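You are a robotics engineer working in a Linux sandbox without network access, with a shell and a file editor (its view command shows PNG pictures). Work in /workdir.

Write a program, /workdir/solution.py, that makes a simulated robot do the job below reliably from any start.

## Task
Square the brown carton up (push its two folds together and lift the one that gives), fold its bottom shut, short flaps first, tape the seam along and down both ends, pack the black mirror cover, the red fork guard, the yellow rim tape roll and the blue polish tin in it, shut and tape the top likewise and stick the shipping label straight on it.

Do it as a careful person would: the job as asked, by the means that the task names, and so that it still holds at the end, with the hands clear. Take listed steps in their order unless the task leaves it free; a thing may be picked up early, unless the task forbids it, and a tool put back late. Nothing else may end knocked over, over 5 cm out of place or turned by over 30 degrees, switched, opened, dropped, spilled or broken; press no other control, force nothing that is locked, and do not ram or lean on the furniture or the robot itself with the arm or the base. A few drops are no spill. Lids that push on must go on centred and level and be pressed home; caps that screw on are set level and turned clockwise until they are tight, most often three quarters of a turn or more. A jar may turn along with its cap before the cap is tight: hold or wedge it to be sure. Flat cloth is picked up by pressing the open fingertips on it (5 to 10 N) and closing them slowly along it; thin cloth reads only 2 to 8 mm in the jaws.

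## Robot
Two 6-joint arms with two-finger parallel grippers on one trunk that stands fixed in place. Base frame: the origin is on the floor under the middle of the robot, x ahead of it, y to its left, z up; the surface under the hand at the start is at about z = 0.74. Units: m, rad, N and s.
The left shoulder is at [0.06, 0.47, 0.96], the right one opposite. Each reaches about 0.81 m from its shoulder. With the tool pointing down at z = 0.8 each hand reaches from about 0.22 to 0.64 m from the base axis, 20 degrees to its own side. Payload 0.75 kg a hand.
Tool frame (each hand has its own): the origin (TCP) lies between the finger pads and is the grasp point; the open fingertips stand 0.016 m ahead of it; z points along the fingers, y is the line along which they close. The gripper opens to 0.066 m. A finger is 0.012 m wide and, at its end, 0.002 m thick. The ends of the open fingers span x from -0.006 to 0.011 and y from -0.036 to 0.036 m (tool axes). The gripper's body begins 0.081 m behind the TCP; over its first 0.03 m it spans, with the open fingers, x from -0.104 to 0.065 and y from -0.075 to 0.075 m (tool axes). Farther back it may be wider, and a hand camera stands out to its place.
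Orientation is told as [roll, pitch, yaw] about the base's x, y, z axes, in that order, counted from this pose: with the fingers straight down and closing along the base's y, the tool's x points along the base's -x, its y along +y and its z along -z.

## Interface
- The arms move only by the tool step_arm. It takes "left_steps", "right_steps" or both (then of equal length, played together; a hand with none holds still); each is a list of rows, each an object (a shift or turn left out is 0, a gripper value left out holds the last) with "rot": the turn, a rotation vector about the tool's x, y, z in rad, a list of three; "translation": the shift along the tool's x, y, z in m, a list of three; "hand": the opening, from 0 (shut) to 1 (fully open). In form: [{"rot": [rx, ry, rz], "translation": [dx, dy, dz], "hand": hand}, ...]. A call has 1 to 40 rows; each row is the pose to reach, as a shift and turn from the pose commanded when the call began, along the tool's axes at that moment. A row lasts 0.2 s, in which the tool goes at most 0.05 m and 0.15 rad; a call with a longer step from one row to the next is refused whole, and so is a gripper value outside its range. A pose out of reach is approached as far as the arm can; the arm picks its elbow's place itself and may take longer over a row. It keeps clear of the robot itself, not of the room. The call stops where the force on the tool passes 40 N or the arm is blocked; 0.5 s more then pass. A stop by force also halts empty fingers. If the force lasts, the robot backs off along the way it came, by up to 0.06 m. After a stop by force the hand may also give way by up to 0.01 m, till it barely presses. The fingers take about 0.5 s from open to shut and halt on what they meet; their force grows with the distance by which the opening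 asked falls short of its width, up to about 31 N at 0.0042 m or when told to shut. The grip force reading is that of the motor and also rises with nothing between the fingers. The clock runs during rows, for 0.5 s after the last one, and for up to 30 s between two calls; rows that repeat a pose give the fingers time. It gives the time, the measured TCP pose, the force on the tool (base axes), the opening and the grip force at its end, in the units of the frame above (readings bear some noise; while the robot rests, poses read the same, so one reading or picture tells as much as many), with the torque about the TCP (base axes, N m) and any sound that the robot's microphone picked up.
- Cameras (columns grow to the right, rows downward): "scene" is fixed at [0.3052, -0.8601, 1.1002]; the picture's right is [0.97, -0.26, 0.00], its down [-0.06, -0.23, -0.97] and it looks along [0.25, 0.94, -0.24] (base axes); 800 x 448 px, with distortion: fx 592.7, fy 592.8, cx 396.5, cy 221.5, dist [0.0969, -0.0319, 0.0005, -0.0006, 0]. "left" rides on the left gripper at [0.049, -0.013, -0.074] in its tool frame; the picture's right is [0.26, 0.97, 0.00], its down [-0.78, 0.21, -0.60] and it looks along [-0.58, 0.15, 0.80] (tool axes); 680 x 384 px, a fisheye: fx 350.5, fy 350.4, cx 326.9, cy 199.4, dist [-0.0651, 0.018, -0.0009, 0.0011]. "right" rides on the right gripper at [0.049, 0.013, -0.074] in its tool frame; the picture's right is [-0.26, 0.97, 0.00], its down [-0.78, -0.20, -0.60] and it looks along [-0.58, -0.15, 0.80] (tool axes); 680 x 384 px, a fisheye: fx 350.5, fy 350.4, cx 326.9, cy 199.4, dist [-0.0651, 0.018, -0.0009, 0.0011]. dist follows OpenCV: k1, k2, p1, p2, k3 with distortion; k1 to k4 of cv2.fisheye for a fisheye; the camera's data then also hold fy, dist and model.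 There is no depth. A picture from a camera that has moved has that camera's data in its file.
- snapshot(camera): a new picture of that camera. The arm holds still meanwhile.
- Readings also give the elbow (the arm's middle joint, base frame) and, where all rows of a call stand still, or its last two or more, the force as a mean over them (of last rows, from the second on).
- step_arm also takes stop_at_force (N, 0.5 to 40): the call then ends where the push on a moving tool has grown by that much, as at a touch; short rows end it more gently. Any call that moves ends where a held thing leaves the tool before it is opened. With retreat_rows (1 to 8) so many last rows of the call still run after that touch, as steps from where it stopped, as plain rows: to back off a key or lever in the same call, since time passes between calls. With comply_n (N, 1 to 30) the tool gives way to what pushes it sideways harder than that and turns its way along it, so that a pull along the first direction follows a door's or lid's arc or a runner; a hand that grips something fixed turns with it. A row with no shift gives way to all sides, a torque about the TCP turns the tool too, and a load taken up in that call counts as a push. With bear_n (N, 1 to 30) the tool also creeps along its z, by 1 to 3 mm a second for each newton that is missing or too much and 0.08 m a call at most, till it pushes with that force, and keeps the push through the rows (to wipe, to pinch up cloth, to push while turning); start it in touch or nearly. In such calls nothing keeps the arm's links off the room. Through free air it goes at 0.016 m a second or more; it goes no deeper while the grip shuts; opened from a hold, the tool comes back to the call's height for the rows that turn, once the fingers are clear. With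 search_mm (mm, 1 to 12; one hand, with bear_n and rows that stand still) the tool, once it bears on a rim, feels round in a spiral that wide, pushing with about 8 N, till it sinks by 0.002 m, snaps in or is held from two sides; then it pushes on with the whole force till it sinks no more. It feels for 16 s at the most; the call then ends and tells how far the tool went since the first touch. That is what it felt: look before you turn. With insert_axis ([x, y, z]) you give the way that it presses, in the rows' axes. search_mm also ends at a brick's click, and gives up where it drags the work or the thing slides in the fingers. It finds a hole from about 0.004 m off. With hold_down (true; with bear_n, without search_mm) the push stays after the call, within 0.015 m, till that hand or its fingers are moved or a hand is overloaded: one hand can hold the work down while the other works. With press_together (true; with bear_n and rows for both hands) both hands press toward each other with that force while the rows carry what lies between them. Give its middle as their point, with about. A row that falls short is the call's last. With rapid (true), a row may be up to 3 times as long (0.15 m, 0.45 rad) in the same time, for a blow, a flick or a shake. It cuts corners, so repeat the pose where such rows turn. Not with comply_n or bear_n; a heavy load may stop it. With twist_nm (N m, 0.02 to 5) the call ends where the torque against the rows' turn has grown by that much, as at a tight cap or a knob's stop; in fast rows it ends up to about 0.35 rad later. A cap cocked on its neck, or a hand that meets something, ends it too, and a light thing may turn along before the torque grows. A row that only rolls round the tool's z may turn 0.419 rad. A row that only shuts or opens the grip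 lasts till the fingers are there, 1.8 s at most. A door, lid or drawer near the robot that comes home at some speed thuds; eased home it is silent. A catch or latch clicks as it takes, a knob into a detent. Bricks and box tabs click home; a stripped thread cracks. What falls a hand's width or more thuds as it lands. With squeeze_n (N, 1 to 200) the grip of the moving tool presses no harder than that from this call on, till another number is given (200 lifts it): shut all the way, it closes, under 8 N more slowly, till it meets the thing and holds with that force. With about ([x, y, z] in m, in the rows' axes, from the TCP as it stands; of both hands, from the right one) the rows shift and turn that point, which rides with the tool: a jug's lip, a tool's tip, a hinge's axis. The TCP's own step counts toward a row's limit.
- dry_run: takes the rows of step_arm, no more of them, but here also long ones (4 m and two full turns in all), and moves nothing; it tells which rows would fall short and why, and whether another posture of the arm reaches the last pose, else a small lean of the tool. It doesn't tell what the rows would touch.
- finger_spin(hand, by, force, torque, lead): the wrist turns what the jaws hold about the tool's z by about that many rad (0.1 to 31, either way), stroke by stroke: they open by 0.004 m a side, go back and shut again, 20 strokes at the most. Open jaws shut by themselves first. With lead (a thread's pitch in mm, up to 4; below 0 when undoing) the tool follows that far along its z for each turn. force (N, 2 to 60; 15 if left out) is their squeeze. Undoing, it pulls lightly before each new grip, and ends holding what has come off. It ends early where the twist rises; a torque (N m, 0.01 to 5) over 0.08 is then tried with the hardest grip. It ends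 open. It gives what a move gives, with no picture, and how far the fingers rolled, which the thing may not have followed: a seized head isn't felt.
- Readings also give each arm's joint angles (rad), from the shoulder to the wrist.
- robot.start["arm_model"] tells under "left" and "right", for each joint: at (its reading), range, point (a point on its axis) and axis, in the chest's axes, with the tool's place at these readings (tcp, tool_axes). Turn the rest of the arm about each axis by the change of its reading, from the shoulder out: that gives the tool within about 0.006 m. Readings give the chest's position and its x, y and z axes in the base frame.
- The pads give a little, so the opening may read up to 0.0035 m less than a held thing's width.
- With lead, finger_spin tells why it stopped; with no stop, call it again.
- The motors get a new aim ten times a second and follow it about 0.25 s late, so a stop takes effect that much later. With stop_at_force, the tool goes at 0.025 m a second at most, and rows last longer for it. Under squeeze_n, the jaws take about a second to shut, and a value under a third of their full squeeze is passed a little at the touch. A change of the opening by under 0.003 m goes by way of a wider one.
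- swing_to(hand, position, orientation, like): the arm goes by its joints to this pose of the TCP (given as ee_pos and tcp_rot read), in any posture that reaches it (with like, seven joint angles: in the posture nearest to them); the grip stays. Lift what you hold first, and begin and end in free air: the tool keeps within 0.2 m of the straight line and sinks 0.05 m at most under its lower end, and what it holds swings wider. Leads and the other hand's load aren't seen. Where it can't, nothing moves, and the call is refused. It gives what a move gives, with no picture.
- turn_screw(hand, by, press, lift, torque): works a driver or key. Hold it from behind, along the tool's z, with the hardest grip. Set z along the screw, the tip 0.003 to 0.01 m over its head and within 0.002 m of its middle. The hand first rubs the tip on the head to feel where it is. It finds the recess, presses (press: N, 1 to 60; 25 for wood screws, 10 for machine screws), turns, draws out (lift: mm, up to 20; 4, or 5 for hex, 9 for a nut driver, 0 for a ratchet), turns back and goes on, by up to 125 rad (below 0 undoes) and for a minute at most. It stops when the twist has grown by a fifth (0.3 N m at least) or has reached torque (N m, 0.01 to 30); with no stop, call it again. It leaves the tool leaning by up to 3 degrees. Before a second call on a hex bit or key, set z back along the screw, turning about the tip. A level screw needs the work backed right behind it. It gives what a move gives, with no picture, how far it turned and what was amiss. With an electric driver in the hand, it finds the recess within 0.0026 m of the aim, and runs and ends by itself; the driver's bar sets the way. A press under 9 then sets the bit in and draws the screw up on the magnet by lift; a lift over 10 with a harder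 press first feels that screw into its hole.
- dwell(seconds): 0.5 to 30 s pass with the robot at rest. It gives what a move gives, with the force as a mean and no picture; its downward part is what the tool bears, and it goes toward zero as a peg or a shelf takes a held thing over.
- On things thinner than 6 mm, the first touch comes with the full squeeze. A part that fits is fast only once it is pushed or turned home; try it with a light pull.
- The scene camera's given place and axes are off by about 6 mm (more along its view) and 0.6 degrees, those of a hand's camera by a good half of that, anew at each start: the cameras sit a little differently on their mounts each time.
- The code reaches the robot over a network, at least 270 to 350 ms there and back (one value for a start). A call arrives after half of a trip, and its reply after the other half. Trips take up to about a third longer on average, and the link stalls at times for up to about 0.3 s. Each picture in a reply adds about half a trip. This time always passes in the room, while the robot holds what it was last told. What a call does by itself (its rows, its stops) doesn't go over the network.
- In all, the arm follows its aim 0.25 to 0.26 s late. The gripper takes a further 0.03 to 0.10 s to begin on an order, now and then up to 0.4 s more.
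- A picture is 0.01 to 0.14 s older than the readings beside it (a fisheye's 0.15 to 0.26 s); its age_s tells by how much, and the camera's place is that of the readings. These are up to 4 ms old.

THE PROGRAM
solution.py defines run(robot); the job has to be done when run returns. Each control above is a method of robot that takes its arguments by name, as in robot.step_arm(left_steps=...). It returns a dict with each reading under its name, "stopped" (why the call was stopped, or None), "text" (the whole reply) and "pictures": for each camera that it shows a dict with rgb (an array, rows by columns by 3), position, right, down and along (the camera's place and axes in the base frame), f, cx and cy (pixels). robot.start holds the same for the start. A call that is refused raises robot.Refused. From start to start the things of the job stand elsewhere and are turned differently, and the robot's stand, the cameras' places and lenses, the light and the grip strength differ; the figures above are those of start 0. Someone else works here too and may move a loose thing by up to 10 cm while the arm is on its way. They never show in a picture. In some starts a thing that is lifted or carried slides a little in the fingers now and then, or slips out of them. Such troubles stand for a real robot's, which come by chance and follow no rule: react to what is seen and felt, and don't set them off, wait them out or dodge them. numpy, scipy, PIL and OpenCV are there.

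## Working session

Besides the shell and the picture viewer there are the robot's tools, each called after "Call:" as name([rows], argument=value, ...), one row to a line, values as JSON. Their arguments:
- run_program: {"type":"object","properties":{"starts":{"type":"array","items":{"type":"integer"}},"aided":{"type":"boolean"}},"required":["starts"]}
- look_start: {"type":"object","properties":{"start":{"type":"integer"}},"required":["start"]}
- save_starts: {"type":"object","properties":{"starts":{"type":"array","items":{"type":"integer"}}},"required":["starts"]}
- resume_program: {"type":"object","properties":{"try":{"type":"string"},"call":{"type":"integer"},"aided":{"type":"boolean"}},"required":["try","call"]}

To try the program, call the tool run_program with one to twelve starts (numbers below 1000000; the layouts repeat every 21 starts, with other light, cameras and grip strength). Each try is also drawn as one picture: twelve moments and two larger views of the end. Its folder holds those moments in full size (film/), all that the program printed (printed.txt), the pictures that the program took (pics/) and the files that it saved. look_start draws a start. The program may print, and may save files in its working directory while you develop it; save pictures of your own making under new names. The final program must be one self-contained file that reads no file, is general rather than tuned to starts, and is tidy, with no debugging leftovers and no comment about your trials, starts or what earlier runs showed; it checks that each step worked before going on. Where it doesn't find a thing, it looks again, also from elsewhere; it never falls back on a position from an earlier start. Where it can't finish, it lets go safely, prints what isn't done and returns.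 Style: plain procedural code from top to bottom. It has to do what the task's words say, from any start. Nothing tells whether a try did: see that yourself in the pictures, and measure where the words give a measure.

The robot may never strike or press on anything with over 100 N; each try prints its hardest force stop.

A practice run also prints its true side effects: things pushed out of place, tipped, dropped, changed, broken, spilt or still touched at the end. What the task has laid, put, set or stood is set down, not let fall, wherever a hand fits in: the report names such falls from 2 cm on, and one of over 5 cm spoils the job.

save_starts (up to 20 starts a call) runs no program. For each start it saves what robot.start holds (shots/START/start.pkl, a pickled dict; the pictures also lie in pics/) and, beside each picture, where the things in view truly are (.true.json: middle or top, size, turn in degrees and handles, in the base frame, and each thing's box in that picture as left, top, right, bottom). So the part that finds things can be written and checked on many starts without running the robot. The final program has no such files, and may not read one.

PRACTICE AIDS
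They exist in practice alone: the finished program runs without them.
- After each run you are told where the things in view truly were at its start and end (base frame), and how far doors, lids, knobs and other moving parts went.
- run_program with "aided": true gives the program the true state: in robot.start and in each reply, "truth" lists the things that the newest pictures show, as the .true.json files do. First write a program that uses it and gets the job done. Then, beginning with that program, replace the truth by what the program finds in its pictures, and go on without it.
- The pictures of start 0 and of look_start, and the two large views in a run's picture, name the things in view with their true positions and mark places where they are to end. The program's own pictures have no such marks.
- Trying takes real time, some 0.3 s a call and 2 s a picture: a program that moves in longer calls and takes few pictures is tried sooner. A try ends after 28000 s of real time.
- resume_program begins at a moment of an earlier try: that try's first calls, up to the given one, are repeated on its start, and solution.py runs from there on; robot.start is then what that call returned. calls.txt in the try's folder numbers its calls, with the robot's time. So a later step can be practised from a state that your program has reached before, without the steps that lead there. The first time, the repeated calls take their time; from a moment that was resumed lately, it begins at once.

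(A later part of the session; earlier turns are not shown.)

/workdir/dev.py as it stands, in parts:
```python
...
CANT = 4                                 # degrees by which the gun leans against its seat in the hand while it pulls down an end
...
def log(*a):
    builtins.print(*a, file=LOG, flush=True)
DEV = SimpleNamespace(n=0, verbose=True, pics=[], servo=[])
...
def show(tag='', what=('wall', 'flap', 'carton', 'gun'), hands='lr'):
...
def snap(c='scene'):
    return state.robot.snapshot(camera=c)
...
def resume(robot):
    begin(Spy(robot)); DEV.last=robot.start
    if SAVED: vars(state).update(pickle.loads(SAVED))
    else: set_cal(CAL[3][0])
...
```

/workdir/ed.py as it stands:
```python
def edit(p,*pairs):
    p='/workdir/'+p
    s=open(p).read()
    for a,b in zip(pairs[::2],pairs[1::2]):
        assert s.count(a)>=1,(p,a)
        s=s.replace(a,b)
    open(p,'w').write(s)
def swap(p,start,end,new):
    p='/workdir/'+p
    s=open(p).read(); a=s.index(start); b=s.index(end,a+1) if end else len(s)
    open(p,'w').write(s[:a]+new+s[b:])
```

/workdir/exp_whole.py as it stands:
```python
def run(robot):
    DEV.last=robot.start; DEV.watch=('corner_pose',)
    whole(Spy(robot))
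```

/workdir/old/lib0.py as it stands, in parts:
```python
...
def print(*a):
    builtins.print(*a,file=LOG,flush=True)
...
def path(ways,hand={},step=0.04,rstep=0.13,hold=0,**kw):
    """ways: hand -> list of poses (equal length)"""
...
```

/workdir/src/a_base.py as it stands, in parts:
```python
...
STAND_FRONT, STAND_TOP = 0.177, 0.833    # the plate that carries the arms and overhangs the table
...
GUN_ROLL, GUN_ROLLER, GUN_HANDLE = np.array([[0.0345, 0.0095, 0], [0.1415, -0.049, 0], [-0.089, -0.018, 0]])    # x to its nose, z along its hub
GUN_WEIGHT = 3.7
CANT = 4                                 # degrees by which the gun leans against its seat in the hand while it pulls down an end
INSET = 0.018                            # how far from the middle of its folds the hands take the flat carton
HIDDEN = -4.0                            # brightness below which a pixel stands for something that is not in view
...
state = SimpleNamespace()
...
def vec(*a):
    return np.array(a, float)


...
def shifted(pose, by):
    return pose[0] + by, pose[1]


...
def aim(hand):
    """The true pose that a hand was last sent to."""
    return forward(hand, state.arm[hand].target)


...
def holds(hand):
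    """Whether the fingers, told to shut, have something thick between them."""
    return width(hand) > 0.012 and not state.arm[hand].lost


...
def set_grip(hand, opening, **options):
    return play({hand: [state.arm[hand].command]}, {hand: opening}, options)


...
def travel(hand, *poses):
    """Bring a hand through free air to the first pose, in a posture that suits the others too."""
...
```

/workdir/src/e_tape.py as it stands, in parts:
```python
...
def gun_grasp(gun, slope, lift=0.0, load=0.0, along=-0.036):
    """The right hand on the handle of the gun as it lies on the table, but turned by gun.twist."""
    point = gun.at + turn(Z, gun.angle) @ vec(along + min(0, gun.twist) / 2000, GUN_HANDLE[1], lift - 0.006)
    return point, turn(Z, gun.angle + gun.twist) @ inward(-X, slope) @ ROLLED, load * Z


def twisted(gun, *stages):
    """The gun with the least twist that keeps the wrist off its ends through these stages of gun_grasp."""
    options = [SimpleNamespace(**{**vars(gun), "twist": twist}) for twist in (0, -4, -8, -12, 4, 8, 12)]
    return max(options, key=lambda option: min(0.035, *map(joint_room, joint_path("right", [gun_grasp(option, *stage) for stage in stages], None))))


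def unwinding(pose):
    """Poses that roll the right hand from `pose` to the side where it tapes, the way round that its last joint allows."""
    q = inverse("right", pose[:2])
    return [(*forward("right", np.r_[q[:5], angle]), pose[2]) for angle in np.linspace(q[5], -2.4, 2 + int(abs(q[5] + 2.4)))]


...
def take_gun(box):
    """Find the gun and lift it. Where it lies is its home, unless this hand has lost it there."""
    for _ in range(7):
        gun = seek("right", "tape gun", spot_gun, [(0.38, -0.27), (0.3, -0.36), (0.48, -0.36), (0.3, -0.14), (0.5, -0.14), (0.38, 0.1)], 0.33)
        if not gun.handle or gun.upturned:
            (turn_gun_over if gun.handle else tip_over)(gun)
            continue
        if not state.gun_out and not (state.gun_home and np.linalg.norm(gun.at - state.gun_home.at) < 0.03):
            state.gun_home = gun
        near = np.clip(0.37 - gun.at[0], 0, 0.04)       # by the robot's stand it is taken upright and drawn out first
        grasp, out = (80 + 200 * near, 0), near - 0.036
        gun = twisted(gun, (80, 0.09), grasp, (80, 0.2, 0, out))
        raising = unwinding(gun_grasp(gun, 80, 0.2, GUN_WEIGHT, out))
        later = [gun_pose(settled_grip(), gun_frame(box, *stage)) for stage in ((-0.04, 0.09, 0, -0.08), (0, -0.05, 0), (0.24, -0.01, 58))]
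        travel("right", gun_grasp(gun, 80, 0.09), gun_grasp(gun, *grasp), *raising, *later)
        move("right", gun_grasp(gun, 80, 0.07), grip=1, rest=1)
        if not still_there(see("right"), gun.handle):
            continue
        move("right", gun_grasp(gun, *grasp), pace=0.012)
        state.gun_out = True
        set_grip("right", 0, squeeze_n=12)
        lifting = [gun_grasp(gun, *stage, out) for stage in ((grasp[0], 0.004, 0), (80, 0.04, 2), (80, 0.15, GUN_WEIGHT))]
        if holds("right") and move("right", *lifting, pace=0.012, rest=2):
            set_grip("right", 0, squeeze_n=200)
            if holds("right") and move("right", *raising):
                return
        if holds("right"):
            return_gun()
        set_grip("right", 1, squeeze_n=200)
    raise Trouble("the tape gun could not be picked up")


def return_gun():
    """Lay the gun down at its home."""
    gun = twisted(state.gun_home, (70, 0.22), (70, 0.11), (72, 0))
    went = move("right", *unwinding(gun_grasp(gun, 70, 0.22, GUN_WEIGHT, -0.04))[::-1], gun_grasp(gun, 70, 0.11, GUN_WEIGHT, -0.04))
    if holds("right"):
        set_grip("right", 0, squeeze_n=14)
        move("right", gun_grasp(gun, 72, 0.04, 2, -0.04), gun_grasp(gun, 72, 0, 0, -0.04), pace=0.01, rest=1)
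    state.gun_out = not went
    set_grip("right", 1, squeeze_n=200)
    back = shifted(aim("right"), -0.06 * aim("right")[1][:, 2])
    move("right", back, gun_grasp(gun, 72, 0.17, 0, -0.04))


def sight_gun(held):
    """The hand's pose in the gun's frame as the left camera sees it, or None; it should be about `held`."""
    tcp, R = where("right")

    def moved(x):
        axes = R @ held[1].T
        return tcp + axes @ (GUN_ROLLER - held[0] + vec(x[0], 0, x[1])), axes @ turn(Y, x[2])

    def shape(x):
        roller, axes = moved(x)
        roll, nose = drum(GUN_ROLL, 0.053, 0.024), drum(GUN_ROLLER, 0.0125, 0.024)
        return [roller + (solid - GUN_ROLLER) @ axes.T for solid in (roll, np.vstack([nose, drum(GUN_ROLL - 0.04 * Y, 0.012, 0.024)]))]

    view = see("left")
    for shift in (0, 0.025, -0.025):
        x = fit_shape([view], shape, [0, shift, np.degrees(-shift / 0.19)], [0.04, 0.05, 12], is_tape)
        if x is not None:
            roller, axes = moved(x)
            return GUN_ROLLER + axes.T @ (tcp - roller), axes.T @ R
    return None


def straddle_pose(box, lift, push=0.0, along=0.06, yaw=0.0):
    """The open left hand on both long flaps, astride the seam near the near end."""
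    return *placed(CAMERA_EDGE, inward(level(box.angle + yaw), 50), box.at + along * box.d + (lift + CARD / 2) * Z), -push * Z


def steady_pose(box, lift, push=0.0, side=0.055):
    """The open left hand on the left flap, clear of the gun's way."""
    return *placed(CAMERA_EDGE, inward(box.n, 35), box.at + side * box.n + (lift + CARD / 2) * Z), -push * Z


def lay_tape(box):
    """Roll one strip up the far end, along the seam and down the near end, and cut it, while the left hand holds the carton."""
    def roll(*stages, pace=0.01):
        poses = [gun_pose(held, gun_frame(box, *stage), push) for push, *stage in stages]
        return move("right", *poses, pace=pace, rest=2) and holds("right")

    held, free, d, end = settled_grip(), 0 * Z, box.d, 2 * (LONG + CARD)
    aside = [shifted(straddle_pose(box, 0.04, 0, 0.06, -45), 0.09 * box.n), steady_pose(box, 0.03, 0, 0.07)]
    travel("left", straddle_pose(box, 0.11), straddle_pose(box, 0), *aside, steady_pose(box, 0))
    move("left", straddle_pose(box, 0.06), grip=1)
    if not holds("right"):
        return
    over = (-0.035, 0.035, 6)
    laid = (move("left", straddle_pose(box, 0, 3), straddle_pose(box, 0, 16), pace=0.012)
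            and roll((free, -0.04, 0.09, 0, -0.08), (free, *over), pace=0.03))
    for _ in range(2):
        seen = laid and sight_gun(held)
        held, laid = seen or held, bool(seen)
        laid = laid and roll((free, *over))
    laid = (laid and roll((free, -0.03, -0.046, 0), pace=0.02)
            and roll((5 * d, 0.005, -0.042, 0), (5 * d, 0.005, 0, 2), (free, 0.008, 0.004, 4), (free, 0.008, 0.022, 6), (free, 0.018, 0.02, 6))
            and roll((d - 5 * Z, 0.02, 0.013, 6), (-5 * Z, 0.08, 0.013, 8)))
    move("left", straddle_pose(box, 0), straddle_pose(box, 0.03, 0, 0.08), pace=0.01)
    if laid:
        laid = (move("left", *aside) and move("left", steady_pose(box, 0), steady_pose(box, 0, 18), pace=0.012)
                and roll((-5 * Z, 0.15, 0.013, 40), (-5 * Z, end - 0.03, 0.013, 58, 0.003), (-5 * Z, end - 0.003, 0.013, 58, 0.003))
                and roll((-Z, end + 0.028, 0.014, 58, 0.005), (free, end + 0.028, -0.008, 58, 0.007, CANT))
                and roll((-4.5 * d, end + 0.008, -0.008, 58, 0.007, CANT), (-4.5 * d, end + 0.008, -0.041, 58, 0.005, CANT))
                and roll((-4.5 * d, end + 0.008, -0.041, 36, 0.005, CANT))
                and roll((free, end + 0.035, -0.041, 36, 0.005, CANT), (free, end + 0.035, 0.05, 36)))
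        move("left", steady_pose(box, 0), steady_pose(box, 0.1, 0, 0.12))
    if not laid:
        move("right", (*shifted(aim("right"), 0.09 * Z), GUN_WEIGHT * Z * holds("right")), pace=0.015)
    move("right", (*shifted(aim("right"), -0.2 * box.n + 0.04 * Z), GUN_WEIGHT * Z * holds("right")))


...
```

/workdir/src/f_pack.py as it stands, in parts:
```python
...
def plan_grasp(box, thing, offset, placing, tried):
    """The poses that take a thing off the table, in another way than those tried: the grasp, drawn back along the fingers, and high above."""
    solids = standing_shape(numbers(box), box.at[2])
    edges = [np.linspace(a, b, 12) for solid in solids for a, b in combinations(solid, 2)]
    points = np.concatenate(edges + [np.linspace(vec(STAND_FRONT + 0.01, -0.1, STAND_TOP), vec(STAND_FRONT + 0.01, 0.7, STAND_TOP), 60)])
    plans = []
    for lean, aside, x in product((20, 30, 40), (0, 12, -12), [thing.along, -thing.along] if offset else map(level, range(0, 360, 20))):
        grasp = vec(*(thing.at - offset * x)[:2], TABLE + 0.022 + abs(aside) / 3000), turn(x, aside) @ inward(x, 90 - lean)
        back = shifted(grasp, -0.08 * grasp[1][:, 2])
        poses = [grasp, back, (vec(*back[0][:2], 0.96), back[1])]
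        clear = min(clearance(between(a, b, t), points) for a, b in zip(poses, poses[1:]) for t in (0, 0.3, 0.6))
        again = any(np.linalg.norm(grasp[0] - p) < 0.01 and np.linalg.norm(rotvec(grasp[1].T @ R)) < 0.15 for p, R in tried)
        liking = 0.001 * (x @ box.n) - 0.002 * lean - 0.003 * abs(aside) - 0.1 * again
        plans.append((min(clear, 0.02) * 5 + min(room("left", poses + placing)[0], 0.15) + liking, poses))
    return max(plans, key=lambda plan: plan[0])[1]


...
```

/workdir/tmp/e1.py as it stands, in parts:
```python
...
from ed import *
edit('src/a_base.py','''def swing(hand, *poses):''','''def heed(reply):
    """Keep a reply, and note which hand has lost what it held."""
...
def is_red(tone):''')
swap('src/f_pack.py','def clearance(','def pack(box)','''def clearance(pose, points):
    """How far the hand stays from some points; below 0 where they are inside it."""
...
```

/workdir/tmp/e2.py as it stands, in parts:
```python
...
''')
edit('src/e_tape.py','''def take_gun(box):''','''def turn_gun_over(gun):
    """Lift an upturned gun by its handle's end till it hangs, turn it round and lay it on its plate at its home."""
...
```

```bash
cd /workdir; cat > tmp/e3.py <<'E'
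import sys; sys.path.insert(0,'/workdir')
from ed import *
edit('src/f_pack.py','''    points = np.concatenate(edges + [np.linspace(vec(STAND_FRONT + 0.01, -0.1, STAND_TOP), vec(STAND_FRONT + 0.01, 0.7, STAND_TOP), 60)])
''','''    points = np.concatenate(edges + [np.linspace(vec(STAND_FRONT, -0.1, z), vec(STAND_FRONT, 0.7, z), 80) for z in (STAND_TOP, STAND_TOP - 0.02)])
''','(0, 12, -12), [thing.along','(0, 10, -10, 18, -18), [thing.along',
'min(clear, 0.02) * 5 + min(room','5 * min(clear, 0.02) + 10 * min(clear, 0.006) + min(room')
edit('src/e_tape.py','''        near = np.clip(0.37 - gun.at[0], 0, 0.04)       # by the robot's stand it is taken upright and drawn out first
        grasp, out = (80 + 200 * near, 0), near - 0.036
        gun = twisted(gun, (80, 0.09), grasp, (80, 0.2, 0, out))
        raising = unwinding(gun_grasp(gun, 80, 0.2, GUN_WEIGHT, out))
''','''        near = nearness(gun)
        grasp, out = (80 + 200 * near, 0), near - 0.036
        gun = twisted(gun, (80, 0.09), grasp, (80, 0.2, 0, out - DRAWN))
        raising = unwinding(gun_grasp(gun, 80, 0.2, GUN_WEIGHT, out - DRAWN))
''','''        lifting = [gun_grasp(gun, *stage, out) for stage in ((grasp[0], 0.004, 0), (80, 0.04, 2), (80, 0.15, GUN_WEIGHT))]
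''','''        lifting = [gun_grasp(gun, *stage) for stage in ((grasp[0], 0.004, 0, out), (80, 0.04, 2, out), (80, 0.11, 3, out - DRAWN),
                                                        (80, 0.15, GUN_WEIGHT, out - DRAWN))]
''','''def twisted(gun, *stages):''','''def nearness(gun):
    """How much nearer to the robot's stand a gun lies than a leaning hand has room for."""
    return np.clip(0.37 - gun.at[0], 0, 0.04)


def twisted(gun, *stages):''',
'''    travel("left", straddle_pose(box, 0.11), straddle_pose(box, 0), *aside, steady_pose(box, 0))
    move("left", straddle_pose(box, 0.06), grip=1)
    if not holds("right"):
        return
''','''    travel("left", straddle_pose(box, 0.11), straddle_pose(box, 0), *aside, steady_pose(box, 0))
    if not holds("right"):
        return
    move("left", straddle_pose(box, 0.06), grip=1)
''','''        move("left", steady_pose(box, 0), steady_pose(box, 0.1, 0, 0.12))
    if not laid:
''','''        move("left", steady_pose(box, 0), steady_pose(box, 0.1, 0, 0.12))
    else:
        move("left", straddle_pose(box, 0.11))
    if not laid:
''')
swap('src/e_tape.py','def return_gun():','def sight_gun','''def return_gun():
    """Lay the gun down at its home, nose first and from behind."""
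    slope = 80 + 200 * nearness(state.gun_home)
    high, touching, low, down = (78, 0.22, GUN_WEIGHT, -0.045 - DRAWN), (78, 0.125, GUN_WEIGHT, -0.045 - DRAWN), (80, 0.05, 2, -0.06), (slope, 0, 0, -0.047)
    gun = twisted(state.gun_home, high, touching, down)
    went = move("right", *unwinding(gun_grasp(gun, *high))[::-1], gun_grasp(gun, *touching))
    if holds("right"):
        set_grip("right", 0, squeeze_n=14)
        went = move("right", gun_grasp(gun, *low), gun_grasp(gun, *down), pace=0.01, rest=1) and went
    state.gun_out = not went
    set_grip("right", 1, squeeze_n=200)
    back = shifted(aim("right"), -0.06 * aim("right")[1][:, 2])
    move("right", back, gun_grasp(gun, 78, 0.17, 0, -0.04))


''')
edit('src/a_base.py','''GUN_WEIGHT = 3.7
''','''GUN_WEIGHT = 3.7
DRAWN = 0.035                            # how far behind its place the gun's nose leaves the table and meets it again
''')
E
python3 tmp/e3.py; cat > exp.py <<'E'
_m2=move
def move(hand,*a,**k):
    r=_m2(hand,*a,**k)
    if DEV.snap: snap(); show('mv',('gun','label'),'r')
    return r
def run(robot):
    resume(robot); state.views=[]; box=state.box; DEV.snap=0
    take_gun(box); lay_tape(box); DEV.snap=1;  return_gun(); DEV.snap=0
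    take_gun(box); DEV.snap=1;  return_gun(); snap(); show('end',('gun',))
E
grep -n "tape_seam" runs/080_start205/log.txt runs/080_start118/log.txt | head; ./mk 080_start205 157
```

```text
runs/080_start205/log.txt:53:> #154 t0 tape_seam
runs/080_start205/log.txt:98:< #205 tape_seam = box([ 0.372 -0.027] a154.7 sk-2.2 fl[80 88 81 85]) 
runs/080_start205/log.txt:148:> #356 t0 tape_seam
runs/080_start118/log.txt:46:> #138 t0 tape_seam
runs/080_start118/log.txt:90:< #189 tape_seam = box([ 0.362 -0.027] a155.3 sk-1.9 fl[81 88 81 86]) 
runs/080_start118/log.txt:135:> #313 t0 tape_seam
runs/080_start118/log.txt:179:< #361 tape_seam = box([ 0.357 -0.035] a157.1 sk1.6 fl[82 89 85 84]) 
```

```bash
cd /workdir; ./mk 080_start205 154
```

```text
(no output)
```

Call:
resume_program(try="080_start205", call=154, aided=true)

```text
start 205: the program ran to its end; ended at 507 s after 63 calls; force stops 0; side effects: none; picture: runs/081_start205/film.png
truly, at the start (base frame, m): brown carton middle [0.353, 0.094, 0.742], turned -95.0 degrees; black mirror cover middle [0.299, 0.36, 0.755], turned -97.0 degrees; brown carton inside top [0.308, 0.098, 0.818], turned -95.0 degrees; red fork guard middle [0.463, 0.446, 0.753], turned -76.0 degrees; yellow rim tape roll middle [0.558, 0.063, 0.75], turned -164.0 degrees; blue polish tin middle [0.559, 0.338, 0.754], turned -55.0 degrees; shipping label middle [0.598, -0.276, 0.815], turned -96.0 degrees; red tail lamp middle [0.441, -0.654, 0.76], turned -90.0 degrees; red lamp lead middle [0.375, -0.708, 0.761]; red tail lens middle [0.283, -0.665, 0.752], turned -90.0 degrees; lead board middle [0.467, -0.692, 0.749], turned -90.0 degrees; red plug middle [0.441, -0.759, 0.764], turned -90.0 degrees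; green lamp lead middle [0.504, -0.708, 0.761]; green indicator lamp middle [0.571, -0.654, 0.76], turned -90.0 degrees; orange indicator lens middle [0.283, -0.765, 0.754], turned -90.0 degrees; green plug middle [0.571, -0.759, 0.764], turned -90.0 degrees
truly, at the end (base frame, m): brown carton middle [0.405, 0.037, 0.866], turned 153.0 degrees; black mirror cover middle [0.299, 0.36, 0.755], turned -97.0 degrees; brown carton inside top [0.371, -0.032, 0.911], turned 153.0 degrees; red fork guard middle [0.463, 0.446, 0.753], turned -76.0 degrees; yellow rim tape roll middle [0.558, 0.063, 0.75], turned -164.0 degrees; blue polish tin middle [0.559, 0.338, 0.754], turned -55.0 degrees; shipping label middle [0.598, -0.276, 0.815], turned -96.0 degrees; brown carton front bottom flap middle [0.388, 0.003, 0.917], turned to 90.3 degrees (shut 90.0, open 0.0); red tape gun middle [0.402, -0.296, 0.769], turned 14.0 degrees; brown carton right bottom flap middle [0.306, -0.001, 0.913], turned to 90.0 degrees (shut 90.0, open 0.0); brown carton left bottom flap middle [0.43, -0.06, 0.913], turned to 90.0 degrees (shut 90.0, open 0.0); brown carton back bottom flap middle [0.349, -0.064, 0.917], turned to 90.2 degrees (shut 90.0, open 0.0); brown carton back wall middle [0.332, -0.098, 0.866], turned to 92.2 degrees (shut 90.0, open 0.0); brown carton right wall middle [0.273, 0.017, 0.866], turned to 87.8 degrees (shut 90.0, open 0.0); brown carton left wall middle [0.464, -0.078, 0.866], turned to 87.8 degrees (shut 90.0, open 0.0); brown carton back top flap middle [0.332, -0.098, 0.778], turned to 0.5 degrees (shut 90.0, open 0.0)
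truly, parts that move: brown carton left bottom flap turns from 90 (shut) to 0 (open) degrees: 0 at the start, 0 to 147.3 on the way, 90 at the end; brown carton left wall turns from 90 (shut) to 0 (open) degrees: 2 at the start, 2 to 133.8 on the way, 87.8 at the end; brown carton left top flap turns from 90 (shut) to 0 (open) degrees: 0 at the start, 0 to 0 on the way, 0 at the end; brown carton front bottom flap turns from 90 (shut) to 0 (open) degrees: 0 at the start, -68.9 to 90.3 on the way, 90.3 at the end; brown carton right wall turns from 90 (shut) to 0 (open) degrees: 2 at the start, 2 to 133.8 on the way, 87.8 at the end; brown carton right top flap turns from 90 (shut) to 0 (open) degrees: -0 at the start, -0 to -0 on the way, 0 at the end; brown carton back wall turns from 90 (shut) to 0 (open) degrees: 178 at the start, 46.2 to 178 on the way, 92.2 at the end; brown carton back top flap turns from 90 (shut) to 0 (open) degrees: 0 at the start, -0.6 to 1.1 on the way, 0.5 at the end
```

```bash
cd /workdir; cut -c1-220 runs/081_start205/log.txt | sed 's/| cover.*gun/| gun/' | grep -v "agreement\|rip'"
```

```text
> #154 t370 take_gun
  < #160 seek = gun([ 0.419 -0.285] a18.7) | gun [ 0.409 -0.289  0.769] y18.0 t0, label [ 0.598 -0.276  0.815] 
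  < #163 still_there = True 
      #166 roller d-141 n-200 z-113 el41.7 tilt51.3 box[ 0.37  -0.032]/153
      #168 roller d-157 n-265 z-66 el41.9 tilt50.3 box[ 0.37  -0.032]/153
< #168 take_gun = None 
> #168 t396 lay_tape
      #172 roller d-29 n16 z43 el41.9 tilt-0.7 box[ 0.37  -0.031]/153
  < #173 fit_shape = [-0.007 -0.009  1.093] 
      held [-43.8 -17.5 -15.2] rot [ 0.  -1.1  0. ] {'centre': [0.529, -0.094, 1.107], 'yaw': -16.0, 'tilt': 91}
    ~ #174 True R e[ 2  4 -7] F[10  8  2]
      #174 roller d-29 n9 z28 el41.9 tilt0.8 box[ 0.37  -0.031]/153
  < #175 fit_shape = [-0.     0.    -0.403] 
      held [-43.7 -17.5 -14.1] rot [ 0.  -0.7  0. ] {'centre': [0.529, -0.098, 1.092], 'yaw': -30.0, 'tilt': 89}
      #176 roller d-30 n9 z28 el41.5 tilt0.2 box[ 0.37  -0.031]/153
      #177 roller d-24 n9 z-42 el41.6 tilt-0.6 box[ 0.37  -0.031]/153
      #178 roller d21 n4 z13 el42.0 tilt0.6 box[ 0.37  -0.031]/153
      #179 roller d81 n1 z13 el42.5 tilt0.3 box[ 0.37  -0.031]/153
      #183 roller d212 n-2 z12 el43.3 tilt-0.2 box[ 0.37  -0.031]/153
      #184 roller d243 n-1 z-12 el43.5 tilt0.1 box[ 0.37  -0.031]/153
      #185 roller d230 n-21 z-52 el48.5 tilt3.1 box[ 0.37  -0.031]/153
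   !! #186 ['heard: snap']
      #186 roller d236 n-21 z-53 el48.4 tilt3.8 box[ 0.37  -0.031]/153
      #187 roller d276 n-24 z39 el47.9 tilt4.9 box[ 0.37  -0.031]/153
      #189 roller d271 n-225 z74 el48.1 tilt4.9 box[ 0.37  -0.031]/153
< #189 lay_tape = None 
      #190 roller d-156 n-217 z-126 el43.3 tilt54.9 box[ 0.37  -0.031]/153
#191 mv R e[ 0 -1  0] F[ 0  0 -2] w23 | gun [0.384, -0.309, 0.868] y6 t36, label [0.598, -0.276, 0.815] y-96 t0
#194 mv R e[-3  0 -1] F[-4 -3  2] w22 | feeder [0.624, -0.279, 0.777] y-96 t0, gun [0.407, -0.294, 0.769] y14 t0, label [0.598, -0.276, 0.815] y-96 t0
#197 mv R e[ 0  0 -1] F[-1  1 -3] w66 | feeder [0.624, -0.279, 0.777] y-96 t0, gun [0.407, -0.294, 0.769] y13 t0, label [0.598, -0.276, 0.815] y-96 t0
< #197 return_gun = None 
> #197 t0 take_gun
  < #200 seek = gun([ 0.417 -0.29 ] a14.3) | gun [ 0.407 -0.294  0.769
  < #203 still_there = True 
      #206 roller d-139 n-203 z-112 el42.3 tilt51.7 box[ 0.37  -0.031]/153
      #208 roller d-154 n-264 z-65 el41.9 tilt50.4 box[ 0.37  -0.031]/153
< #208 take_gun = None 
      #209 roller d-137 n-204 z-130 el42.3 tilt54.0 box[ 0.37  -0.031]/153
#210 mv R e[-3  0 -1] F[ 1  0 -2] w22 | gun [0.373, -0.305, 0.87] y14 t36, label [0.598, -0.276, 0.815] y-96 t0
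#213 mv R e[-2  0 -1] F[-6 -2  4] w22 | feeder [0.624, -0.279, 0.777] y-96 t0, gun [0.401, -0.296, 0.769] y14 t0, label [0.598, -0.276, 0.815] y-96 t0
#216 mv R e[ 0  0 -1] F[-1  0 -2] w66 | feeder [0.624, -0.279, 0.777] y-96 t0, gun [0.402, -0.296, 0.769] y14 t0, label [0.598, -0.276, 0.815] y-96 t0
< #216 return_gun = None 
#217 end L e[4 1 2] F[1 0 0] w66 R e[ 0  0 -1] F[-1  0 -2] w66 | gun [0.402, -0.296, 0.769] y14 t0
```

```bash
cd /workdir; cat > tmp/t25.py <<'E'
import re,glob,sys,numpy as np
for pre in sys.argv[1:]:
  for d in sorted(glob.glob('/workdir/runs/%s*'%pre)):
    rows=[];out=[]
    for l in open(d+'/log.txt'):
        if 'lay_tape' in l and l.strip().startswith('>'): rows=[]
        m=re.search(r'roller d(-?\d+) n(-?\d+) z(-?\d+) el([-\d.]+)',l)
        if m: rows.append([float(x) for x in m.groups()])
        if 'lay_tape' in l and l.strip().startswith('<') and len(rows)>=12:
            r=rows[-9:]
            out.append(' '.join('(%d,%d,%d e%d)'%tuple(x) for x in (r[0],r[2],r[3],r[5],r[6])))
    print(d[14:],' || '.join(out))
E
python3 tmp/t25.py 078 080
```

```text
078_start113 
078_start117 (-28,-3,-42 e42) (77,-2,12 e42) (214,-3,14 e43) (230,-14,-52 e47) (235,-14,-55 e47) || (-32,-2,-41 e42) (72,-3,12 e42) (211,-2,12 e43) (227,-1,-43 e43) (232,-4,-49 e43)
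078_start118 (-29,-1,-42 e42) (76,-3,12 e42) (212,-2,12 e42) (231,-3,-46 e43) (236,-4,-51 e43) || (-32,1,-42 e42) (74,-1,13 e41) (209,-2,13 e42) (227,-5,-45 e43) (230,-6,-49 e43)
078_start119 (-28,-5,-43 e42) (77,-5,12 e42) (209,-1,14 e42) (231,0,-50 e42) (235,0,-52 e43) || (-34,-2,-43 e42) (71,-1,12 e42) (206,0,13 e42) (227,-3,-51 e43) (229,-4,-53 e43)
078_start120 (-27,-1,-44 e40) (77,-4,13 e40) (208,-5,13 e41) (231,-14,-53 e44) (237,-16,-54 e44) || (-34,0,-44 e40) (71,-5,12 e41) (200,-6,12 e41) (226,-10,-54 e42) (230,-12,-54 e43)
078_start121 (-28,-2,-44 e41) (76,-5,12 e42) (210,-1,14 e43) (233,-2,-43 e43) (239,-4,-49 e44) || (-34,-3,-41 e41) (72,-7,13 e43) (201,-5,14 e43) (226,-9,-33 e43) (227,-4,-38 e43) || (-33,4,-42 e42) (74,0,13 e42) (210,1,12 e43) (229,-2,-45 e44) (231,-2,-46 e44)
078_start122 (-29,0,-42 e42) (76,-1,12 e42) (211,2,13 e43) (233,1,-43 e43) (237,-2,-47 e43) || (-33,0,-42 e42) (72,-1,12 e42) (205,1,13 e43) (226,1,-44 e43) (230,-3,-50 e44)
078_start123 (-30,-1,-44 e42) (76,-2,12 e42) (214,3,14 e42) (232,3,-41 e42) (235,1,-47 e44) || (-34,2,-43 e41) (65,-1,12 e42) (209,2,13 e42) (226,0,-41 e42) (230,0,-47 e42)
078_start124 (-24,0,-41 e41) (77,-4,12 e42) (212,-1,12 e43) (232,-16,-59 e47) (237,-14,-54 e47) || (-31,0,-43 e42) (75,-5,13 e42) (209,-2,12 e43) (227,-5,-47 e43) (230,-6,-52 e43)
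078_start125 (-30,3,-44 e41) (75,1,13 e41) (207,0,14 e42) (232,0,-47 e42) (236,-1,-50 e43) || (-35,1,-42 e42) (72,-1,13 e42) (208,3,14 e42) (226,3,-42 e42) (231,1,-46 e42)
078_start126 (-30,0,-41 e42) (79,-6,12 e42) (215,-2,12 e43) (232,-1,-41 e42) (237,-1,-46 e42) || (-35,2,-42 e42) (74,-2,13 e42) (210,1,12 e42) (226,-4,-41 e44) (229,-6,-47 e44)
078_start134 (-29,2,-50 e41) (73,1,12 e42) (211,2,13 e41) (231,0,-48 e42) (236,1,-53 e42) || (-33,5,-44 e42) (70,0,13 e42) (208,2,12 e41) (225,0,-45 e41) (231,-1,-52 e42)
080_start118 (-27,-1,-42 e42) (77,-1,13 e41) (212,-3,14 e42) (232,-3,-46 e43) (237,-4,-51 e43) || (-32,-2,-43 e42) (74,-3,13 e42) (211,-1,12 e42) (227,-1,-46 e42) (229,-2,-49 e42)
080_start121 (-29,1,-41 e41) (75,-4,12 e42) (209,-1,13 e43) (233,-4,-45 e43) (235,-10,-50 e46) || (-34,-3,-42 e42) (70,-3,12 e42) (205,1,14 e43) (228,-2,-45 e44) (230,-2,-50 e44)
080_start122 (-29,1,-42 e42) (75,-1,12 e42) (210,3,14 e42) (232,2,-42 e43) (236,-1,-48 e43) || (-33,0,-41 e41) (71,-1,12 e41) (209,2,12 e42) (226,0,-41 e43) (231,-2,-46 e43)
080_start200 (-27,0,-44 e42) (76,-1,13 e42) (212,0,13 e42) (232,-2,-45 e43) (237,-4,-49 e43) || (-32,3,-42 e41) (71,1,12 e42) (211,4,12 e41) (226,-2,-41 e43) (230,-3,-45 e43)
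080_start201 (-26,1,-41 e42) (80,-2,13 e42) (213,-1,13 e44) (233,4,-50 e43) (239,1,-53 e43) || (-34,-1,-42 e42) (75,-1,13 e42) (206,0,13 e43) (226,-2,-50 e44) (229,-3,-53 e43)
080_start202 (-29,2,-43 e41) (76,-2,12 e42) (210,-2,15 e43) (233,0,-51 e41) (237,-3,-52 e42) || (-33,0,-43 e39) (74,-4,12 e40) (206,-7,13 e41) (227,-8,-55 e41) (230,-9,-53 e42)
080_start203 (-26,-7,-42 e42) (76,-5,12 e42) (208,-3,14 e42) (232,-1,-53 e42) (236,-5,-53 e43) || (-32,-1,-44 e42) (71,-2,12 e42) (203,-4,14 e43) (226,-2,-51 e42) (231,-5,-53 e43)
080_start204 (-28,-2,-40 e40) (78,-7,13 e40) (208,-7,14 e40) (231,-11,-52 e41) (234,-12,-53 e42) || (-33,1,-44 e40) (71,-3,12 e41) (203,-6,12 e41) (227,-12,-52 e43) (231,-15,-53 e43)
080_start205 (-27,-2,-41 e41) (74,-4,12 e42) (208,0,13 e42) (232,-14,-54 e47) (236,-14,-53 e46) || (-36,7,-34 e41) (68,-2,12 e42) (177,-15,15 e42) (162,9,13 e43) (146,14,14 e44)
080_start206 (-29,-1,-42 e41) (75,-5,13 e43) (209,1,13 e43) (232,-3,-45 e44) (237,-5,-50 e45) || (-34,-1,-44 e42) (71,-2,12 e42) (208,2,13 e43) (227,1,-42 e43) (231,-1,-47 e44)
080_start207 (-30,1,-42 e42) (76,-2,12 e42) (214,1,12 e42) (233,-1,-46 e43) (237,-1,-49 e43) || (-35,4,-44 e41) (71,1,12 e42) (207,3,14 e42) (229,0,-47 e43) (231,-1,-50 e43)
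080_start208 (-28,0,-41 e41) (78,-4,12 e42) (207,-1,13 e43) (232,-5,-51 e44) (236,-5,-53 e44) || (-35,1,-41 e42) (70,-4,12 e43) (209,0,12 e44) (227,-3,-48 e44) (229,-5,-51 e44)
```

```bash
cd /workdir; python3 - <<'E'
from ed import *
edit('src/e_tape.py','(free, end + 0.028, -0.008, 58, 0.007, CANT))','(free, end + 0.028, -0.008, 58, 0.009, CANT))',
'roll((-4.5 * d, end + 0.008, -0.008, 58, 0.007, CANT), (-4.5 * d, end + 0.008, -0.041, 58, 0.005, CANT))','roll((-4.5 * d, end + 0.008, -0.008, 58, 0.009, CANT), (-4.5 * d, end + 0.008, -0.041, 58, 0.009, CANT))',
'-0.041, 36, 0.005, CANT','-0.041, 36, 0.009, CANT')
E
cp exp_whole.py exp.py; ./mk
```

```text
(no output)
```

Call:
run_program(starts=[209,210,211,212,213,214,215,216,217,218,219,220], aided=true)

```text
start 209: the program ran to its end; ended at 1084 s after 471 calls; force stops 0; side effects: none; picture: runs/082_start209/film.png
truly, at the start (base frame, m): brown carton middle [0.412, 0.068, 0.742], turned -74.0 degrees; black mirror cover middle [0.336, 0.321, 0.755], turned -146.0 degrees; brown carton inside top [0.369, 0.056, 0.818], turned -74.0 degrees; red fork guard middle [0.284, 0.429, 0.753], turned 18.0 degrees; yellow rim tape roll middle [0.48, 0.331, 0.75], turned -144.0 degrees; blue polish tin middle [0.471, 0.444, 0.754], turned -120.0 degrees; shipping label middle [0.556, -0.264, 0.815], turned -75.0 degrees; brown carton front bottom flap middle [0.326, 0.044, 0.742], turned to 0.0 degrees (shut 90.0, open 0.0); brown carton left bottom flap middle [0.322, 0.074, 0.748], turned to 0.0 degrees (shut 90.0, open 0.0); brown carton back bottom flap middle [0.367, -0.101, 0.751], turned to 0.0 degrees (shut 90.0, open 0.0); brown carton right bottom flap middle [0.379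, -0.128, 0.744], turned to -0.0 degrees (shut 90.0, open 0.0); brown carton left wall middle [0.404, 0.097, 0.748], turned to 2.0 degrees (shut 90.0, open 0.0); brown carton back wall middle [0.453, -0.076, 0.751], turned to 178.0 degrees (shut 90.0, open 0.0); brown carton right wall middle [0.461, -0.105, 0.744], turned to 2.0 degrees (shut 90.0, open 0.0); brown carton left top flap middle [0.485, 0.12, 0.748], turned to 0.0 degrees (shut 90.0, open 0.0); brown carton front top flap middle [0.497, 0.092, 0.742], turned to 0.0 degrees (shut 90.0, open 0.0)
truly, at the end (base frame, m): brown carton middle [0.374, 0.042, 0.792], turned -21.0 degrees; shipping label middle [0.333, -0.058, 0.845], turned -113.0 degrees; red tape gun middle [0.356, -0.261, 0.769], turned -7.0 degrees; red tail lamp middle [0.391, -0.654, 0.76], turned -90.0 degrees; red tail lens middle [0.233, -0.665, 0.752], turned -90.0 degrees; brown carton back wall middle [0.322, -0.103, 0.792], turned to 91.6 degrees (shut 90.0, open 0.0); brown carton back top flap middle [0.336, -0.067, 0.843], turned to 90.3 degrees (shut 90.0, open 0.0); red lamp lead middle [0.325, -0.708, 0.761]; lead board middle [0.417, -0.692, 0.749], turned -90.0 degrees; label feeder middle [0.582, -0.257, 0.777], turned -76.0 degrees; green indicator lamp middle [0.521, -0.654, 0.76], turned -90.0 degrees; brown carton right top flap middle [0.412, -0.056, 0.839], turned to 90.3 degrees (shut 90.0, open 0.0); green lamp lead middle [0.454, -0.708, 0.761]; red plug middle [0.391, -0.759, 0.764], turned -90.0 degrees
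truly, parts that move: brown carton front bottom flap turns from 90 (shut) to 0 (open) degrees: 0 at the start, -68.8 to 90.3 on the way, 90 at the end; brown carton left bottom flap turns from 90 (shut) to 0 (open) degrees: 0 at the start, 0 to 148.4 on the way, 89.7 at the end; brown carton back bottom flap turns from 90 (shut) to 0 (open) degrees: 0 at the start, -68.8 to 90.3 on the way, 90 at the end; brown carton right bottom flap turns from 90 (shut) to 0 (open) degrees: -0 at the start, -0 to 142.1 on the way, 89.7 at the end; brown carton left wall turns from 90 (shut) to 0 (open) degrees: 2 at the start, 2 to 135 on the way, 88.4 at the end; brown carton back wall turns from 90 (shut) to 0 (open) degrees: 178 at the start, 45 to 178 on the way, 91.6 at the end; brown carton right wall turns from 90 (shut) to 0 (open) degrees: 2 at the start, 2 to 135 on the way, 88.4 at the end; brown carton left top flap turns from 90 (shut) to 0 (open) degrees: 0 at the start, 0 to 140.2 on the way, 90 at the end

start 210: the program ran to its end; ended at 1153 s after 489 calls; force stops 0; side effects: none; picture: runs/082_start210/film.png
truly, at the start (base frame, m): brown carton middle [0.426, 0.128, 0.742], turned -71.0 degrees; black mirror cover middle [0.632, 0.313, 0.755], turned -8.0 degrees; brown carton inside top [0.384, 0.114, 0.818], turned -71.0 degrees; red fork guard middle [0.435, 0.402, 0.753], turned 23.0 degrees; yellow rim tape roll middle [0.58, 0.471, 0.75], turned -164.0 degrees; blue polish tin middle [0.699, 0.405, 0.754], turned 161.0 degrees; shipping label middle [0.725, -0.276, 0.815], turned -78.0 degrees; brown carton back bottom flap middle [0.391, -0.042, 0.751], turned to 0.0 degrees (shut 90.0, open 0.0); brown carton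 front bottom flap middle [0.342, 0.099, 0.742], turned to 0.0 degrees (shut 90.0, open 0.0); brown carton left bottom flap middle [0.336, 0.129, 0.748], turned to 0.0 degrees (shut 90.0, open 0.0); brown carton right bottom flap middle [0.405, -0.07, 0.744], turned to -0.0 degrees (shut 90.0, open 0.0); brown carton back wall middle [0.475, -0.013, 0.751], turned to 178.0 degrees (shut 90.0, open 0.0); brown carton left wall middle [0.416, 0.157, 0.748], turned to 2.0 degrees (shut 90.0, open 0.0); brown carton right wall middle [0.485, -0.042, 0.744], turned to 2.0 degrees (shut 90.0, open 0.0); brown carton left top flap middle [0.497, 0.184, 0.748], turned to 0.0 degrees (shut 90.0, open 0.0); brown carton front top flap middle [0.51, 0.157, 0.742], turned to 0.0 degrees (shut 90.0, open 0.0)
truly, at the end (base frame, m): brown carton middle [0.391, 0.035, 0.792], turned -22.0 degrees; shipping label middle [0.349, -0.067, 0.845], turned -113.0 degrees; red tape gun middle [0.509, -0.352, 0.769], turned 0.0 degrees; red tail lens middle [0.383, -0.665, 0.752], turned -90.0 degrees; brown carton back wall middle [0.338, -0.109, 0.792], turned to 91.7 degrees (shut 90.0, open 0.0); brown carton back top flap middle [0.352, -0.074, 0.843], turned to 90.3 degrees (shut 90.0, open 0.0); red tail lamp middle [0.541, -0.654, 0.76], turned -90.0 degrees; brown carton right top flap middle [0.428, -0.063, 0.839], turned to 90.8 degrees (shut 90.0, open 0.0); orange indicator lens middle [0.383, -0.765, 0.754], turned -90.0 degrees
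truly, parts that move: brown carton back bottom flap turns from 90 (shut) to 0 (open) degrees: 0 at the start, -69.1 to 90.3 on the way, 90 at the end; brown carton front bottom flap turns from 90 (shut) to 0 (open) degrees: 0 at the start, -69.3 to 90.3 on the way, 90 at the end; brown carton left bottom flap turns from 90 (shut) to 0 (open) degrees: 0 at the start, 0 to 148 on the way, 89.7 at the end; brown carton right bottom flap turns from 90 (shut) to 0 (open) degrees: -0 at the start, -0 to 141.4 on the way, 89.7 at the end; brown carton back wall turns from 90 (shut) to 0 (open) degrees: 178 at the start, 45.4 to 178 on the way, 91.7 at the end; brown carton left wall turns from 90 (shut) to 0 (open) degrees: 2 at the start, 2 to 134.6 on the way, 88.3 at the end; brown carton right wall turns from 90 (shut) to 0 (open) degrees: 2 at the start, 2 to 134.6 on the way, 88.3 at the end; brown carton left top flap turns from 90 (shut) to 0 (open) degrees: 0 at the start, 0 to 140.8 on the way, 90 at the end

start 211: the program ran to its end; ended at 1072 s after 429 calls; force stops 0; side effects: none; picture: runs/082_start211/film.png
truly, at the start (base frame, m): brown carton middle [0.451, 0.129, 0.742], turned -109.0 degrees; black mirror cover middle [0.333, 0.345, 0.755], turned 83.0 degrees; brown carton inside top [0.409, 0.143, 0.818], turned -109.0 degrees; red fork guard middle [0.458, 0.377, 0.753], turned 172.0 degrees; yellow rim tape roll middle [0.692, 0.37, 0.75], turned -98.0 degrees; blue polish tin middle [0.594, 0.303, 0.754], turned 123.0 degrees; shipping label middle [0.673, -0.232, 0.815], turned -113.0 degrees; brown carton back bottom flap middle [0.319, 0.015, 0.751], turned to 0.0 degrees (shut 90.0, open 0.0); brown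 carton right bottom flap middle [0.314, -0.015, 0.744], turned to -0.0 degrees (shut 90.0, open 0.0); brown carton back wall middle [0.404, -0.013, 0.751], turned to 178.0 degrees (shut 90.0, open 0.0); brown carton right wall middle [0.394, -0.042, 0.744], turned to 2.0 degrees (shut 90.0, open 0.0); brown carton left bottom flap middle [0.38, 0.184, 0.748], turned to 0.0 degrees (shut 90.0, open 0.0); brown carton left wall middle [0.461, 0.157, 0.748], turned to 2.0 degrees (shut 90.0, open 0.0); brown carton right top flap middle [0.475, -0.069, 0.744], turned to -0.0 degrees (shut 90.0, open 0.0); brown carton back top flap middle [0.488, -0.042, 0.751], turned to 0.0 degrees (shut 90.0, open 0.0); brown carton front bottom flap middle [0.367, 0.157, 0.742], turned to 0.0 degrees (shut 90.0, open 0.0)
truly, at the end (base frame, m): brown carton middle [0.395, 0.037, 0.792], turned -22.0 degrees; shipping label middle [0.351, -0.063, 0.845], turned -113.0 degrees; red tape gun middle [0.423, -0.361, 0.769], turned 4.0 degrees; red tail lens middle [0.283, -0.665, 0.752], turned -90.0 degrees; brown carton back wall middle [0.341, -0.107, 0.792], turned to 91.4 degrees (shut 90.0, open 0.0); red lamp lead middle [0.375, -0.708, 0.761]; brown carton back top flap middle [0.355, -0.072, 0.843], turned to 90.3 degrees (shut 90.0, open 0.0); lead board middle [0.467, -0.692, 0.749], turned -90.0 degrees; brown carton right top flap middle [0.431, -0.062, 0.839], turned to 90.0 degrees (shut 90.0, open 0.0); orange indicator lens middle [0.283, -0.765, 0.754], turned -90.0 degrees
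truly, parts that move: brown carton back bottom flap turns from 90 (shut) to 0 (open) degrees: 0 at the start, -68.8 to 90.3 on the way, 90 at the end; brown carton right bottom flap turns from 90 (shut) to 0 (open) degrees: -0 at the start, -0 to 141.1 on the way, 89.7 at the end; brown carton back wall turns from 90 (shut) to 0 (open) degrees: 178 at the start, 45 to 178 on the way, 91.4 at the end; brown carton right wall turns from 90 (shut) to 0 (open) degrees: 2 at the start, 2 to 135 on the way, 88.6 at the end; brown carton left bottom flap turns from 90 (shut) to 0 (open) degrees: 0 at the start, 0 to 148.2 on the way, 89.7 at the end; brown carton left wall turns from 90 (shut) to 0 (open) degrees: 2 at the start, 2 to 135 on the way, 88.6 at the end; brown carton right top flap turns from 90 (shut) to 0 (open) degrees: -0 at the start, -0 to 147.1 on the way, 90 at the end; brown carton back top flap turns from 90 (shut) to 0 (open) degrees: 0 at the start, -69 to 90.3 on the way, 90.3 at the end

start 212: the program ran to its end; ended at 1046 s after 430 calls; force stops 0; side effects: none; picture: runs/082_start212/film.png
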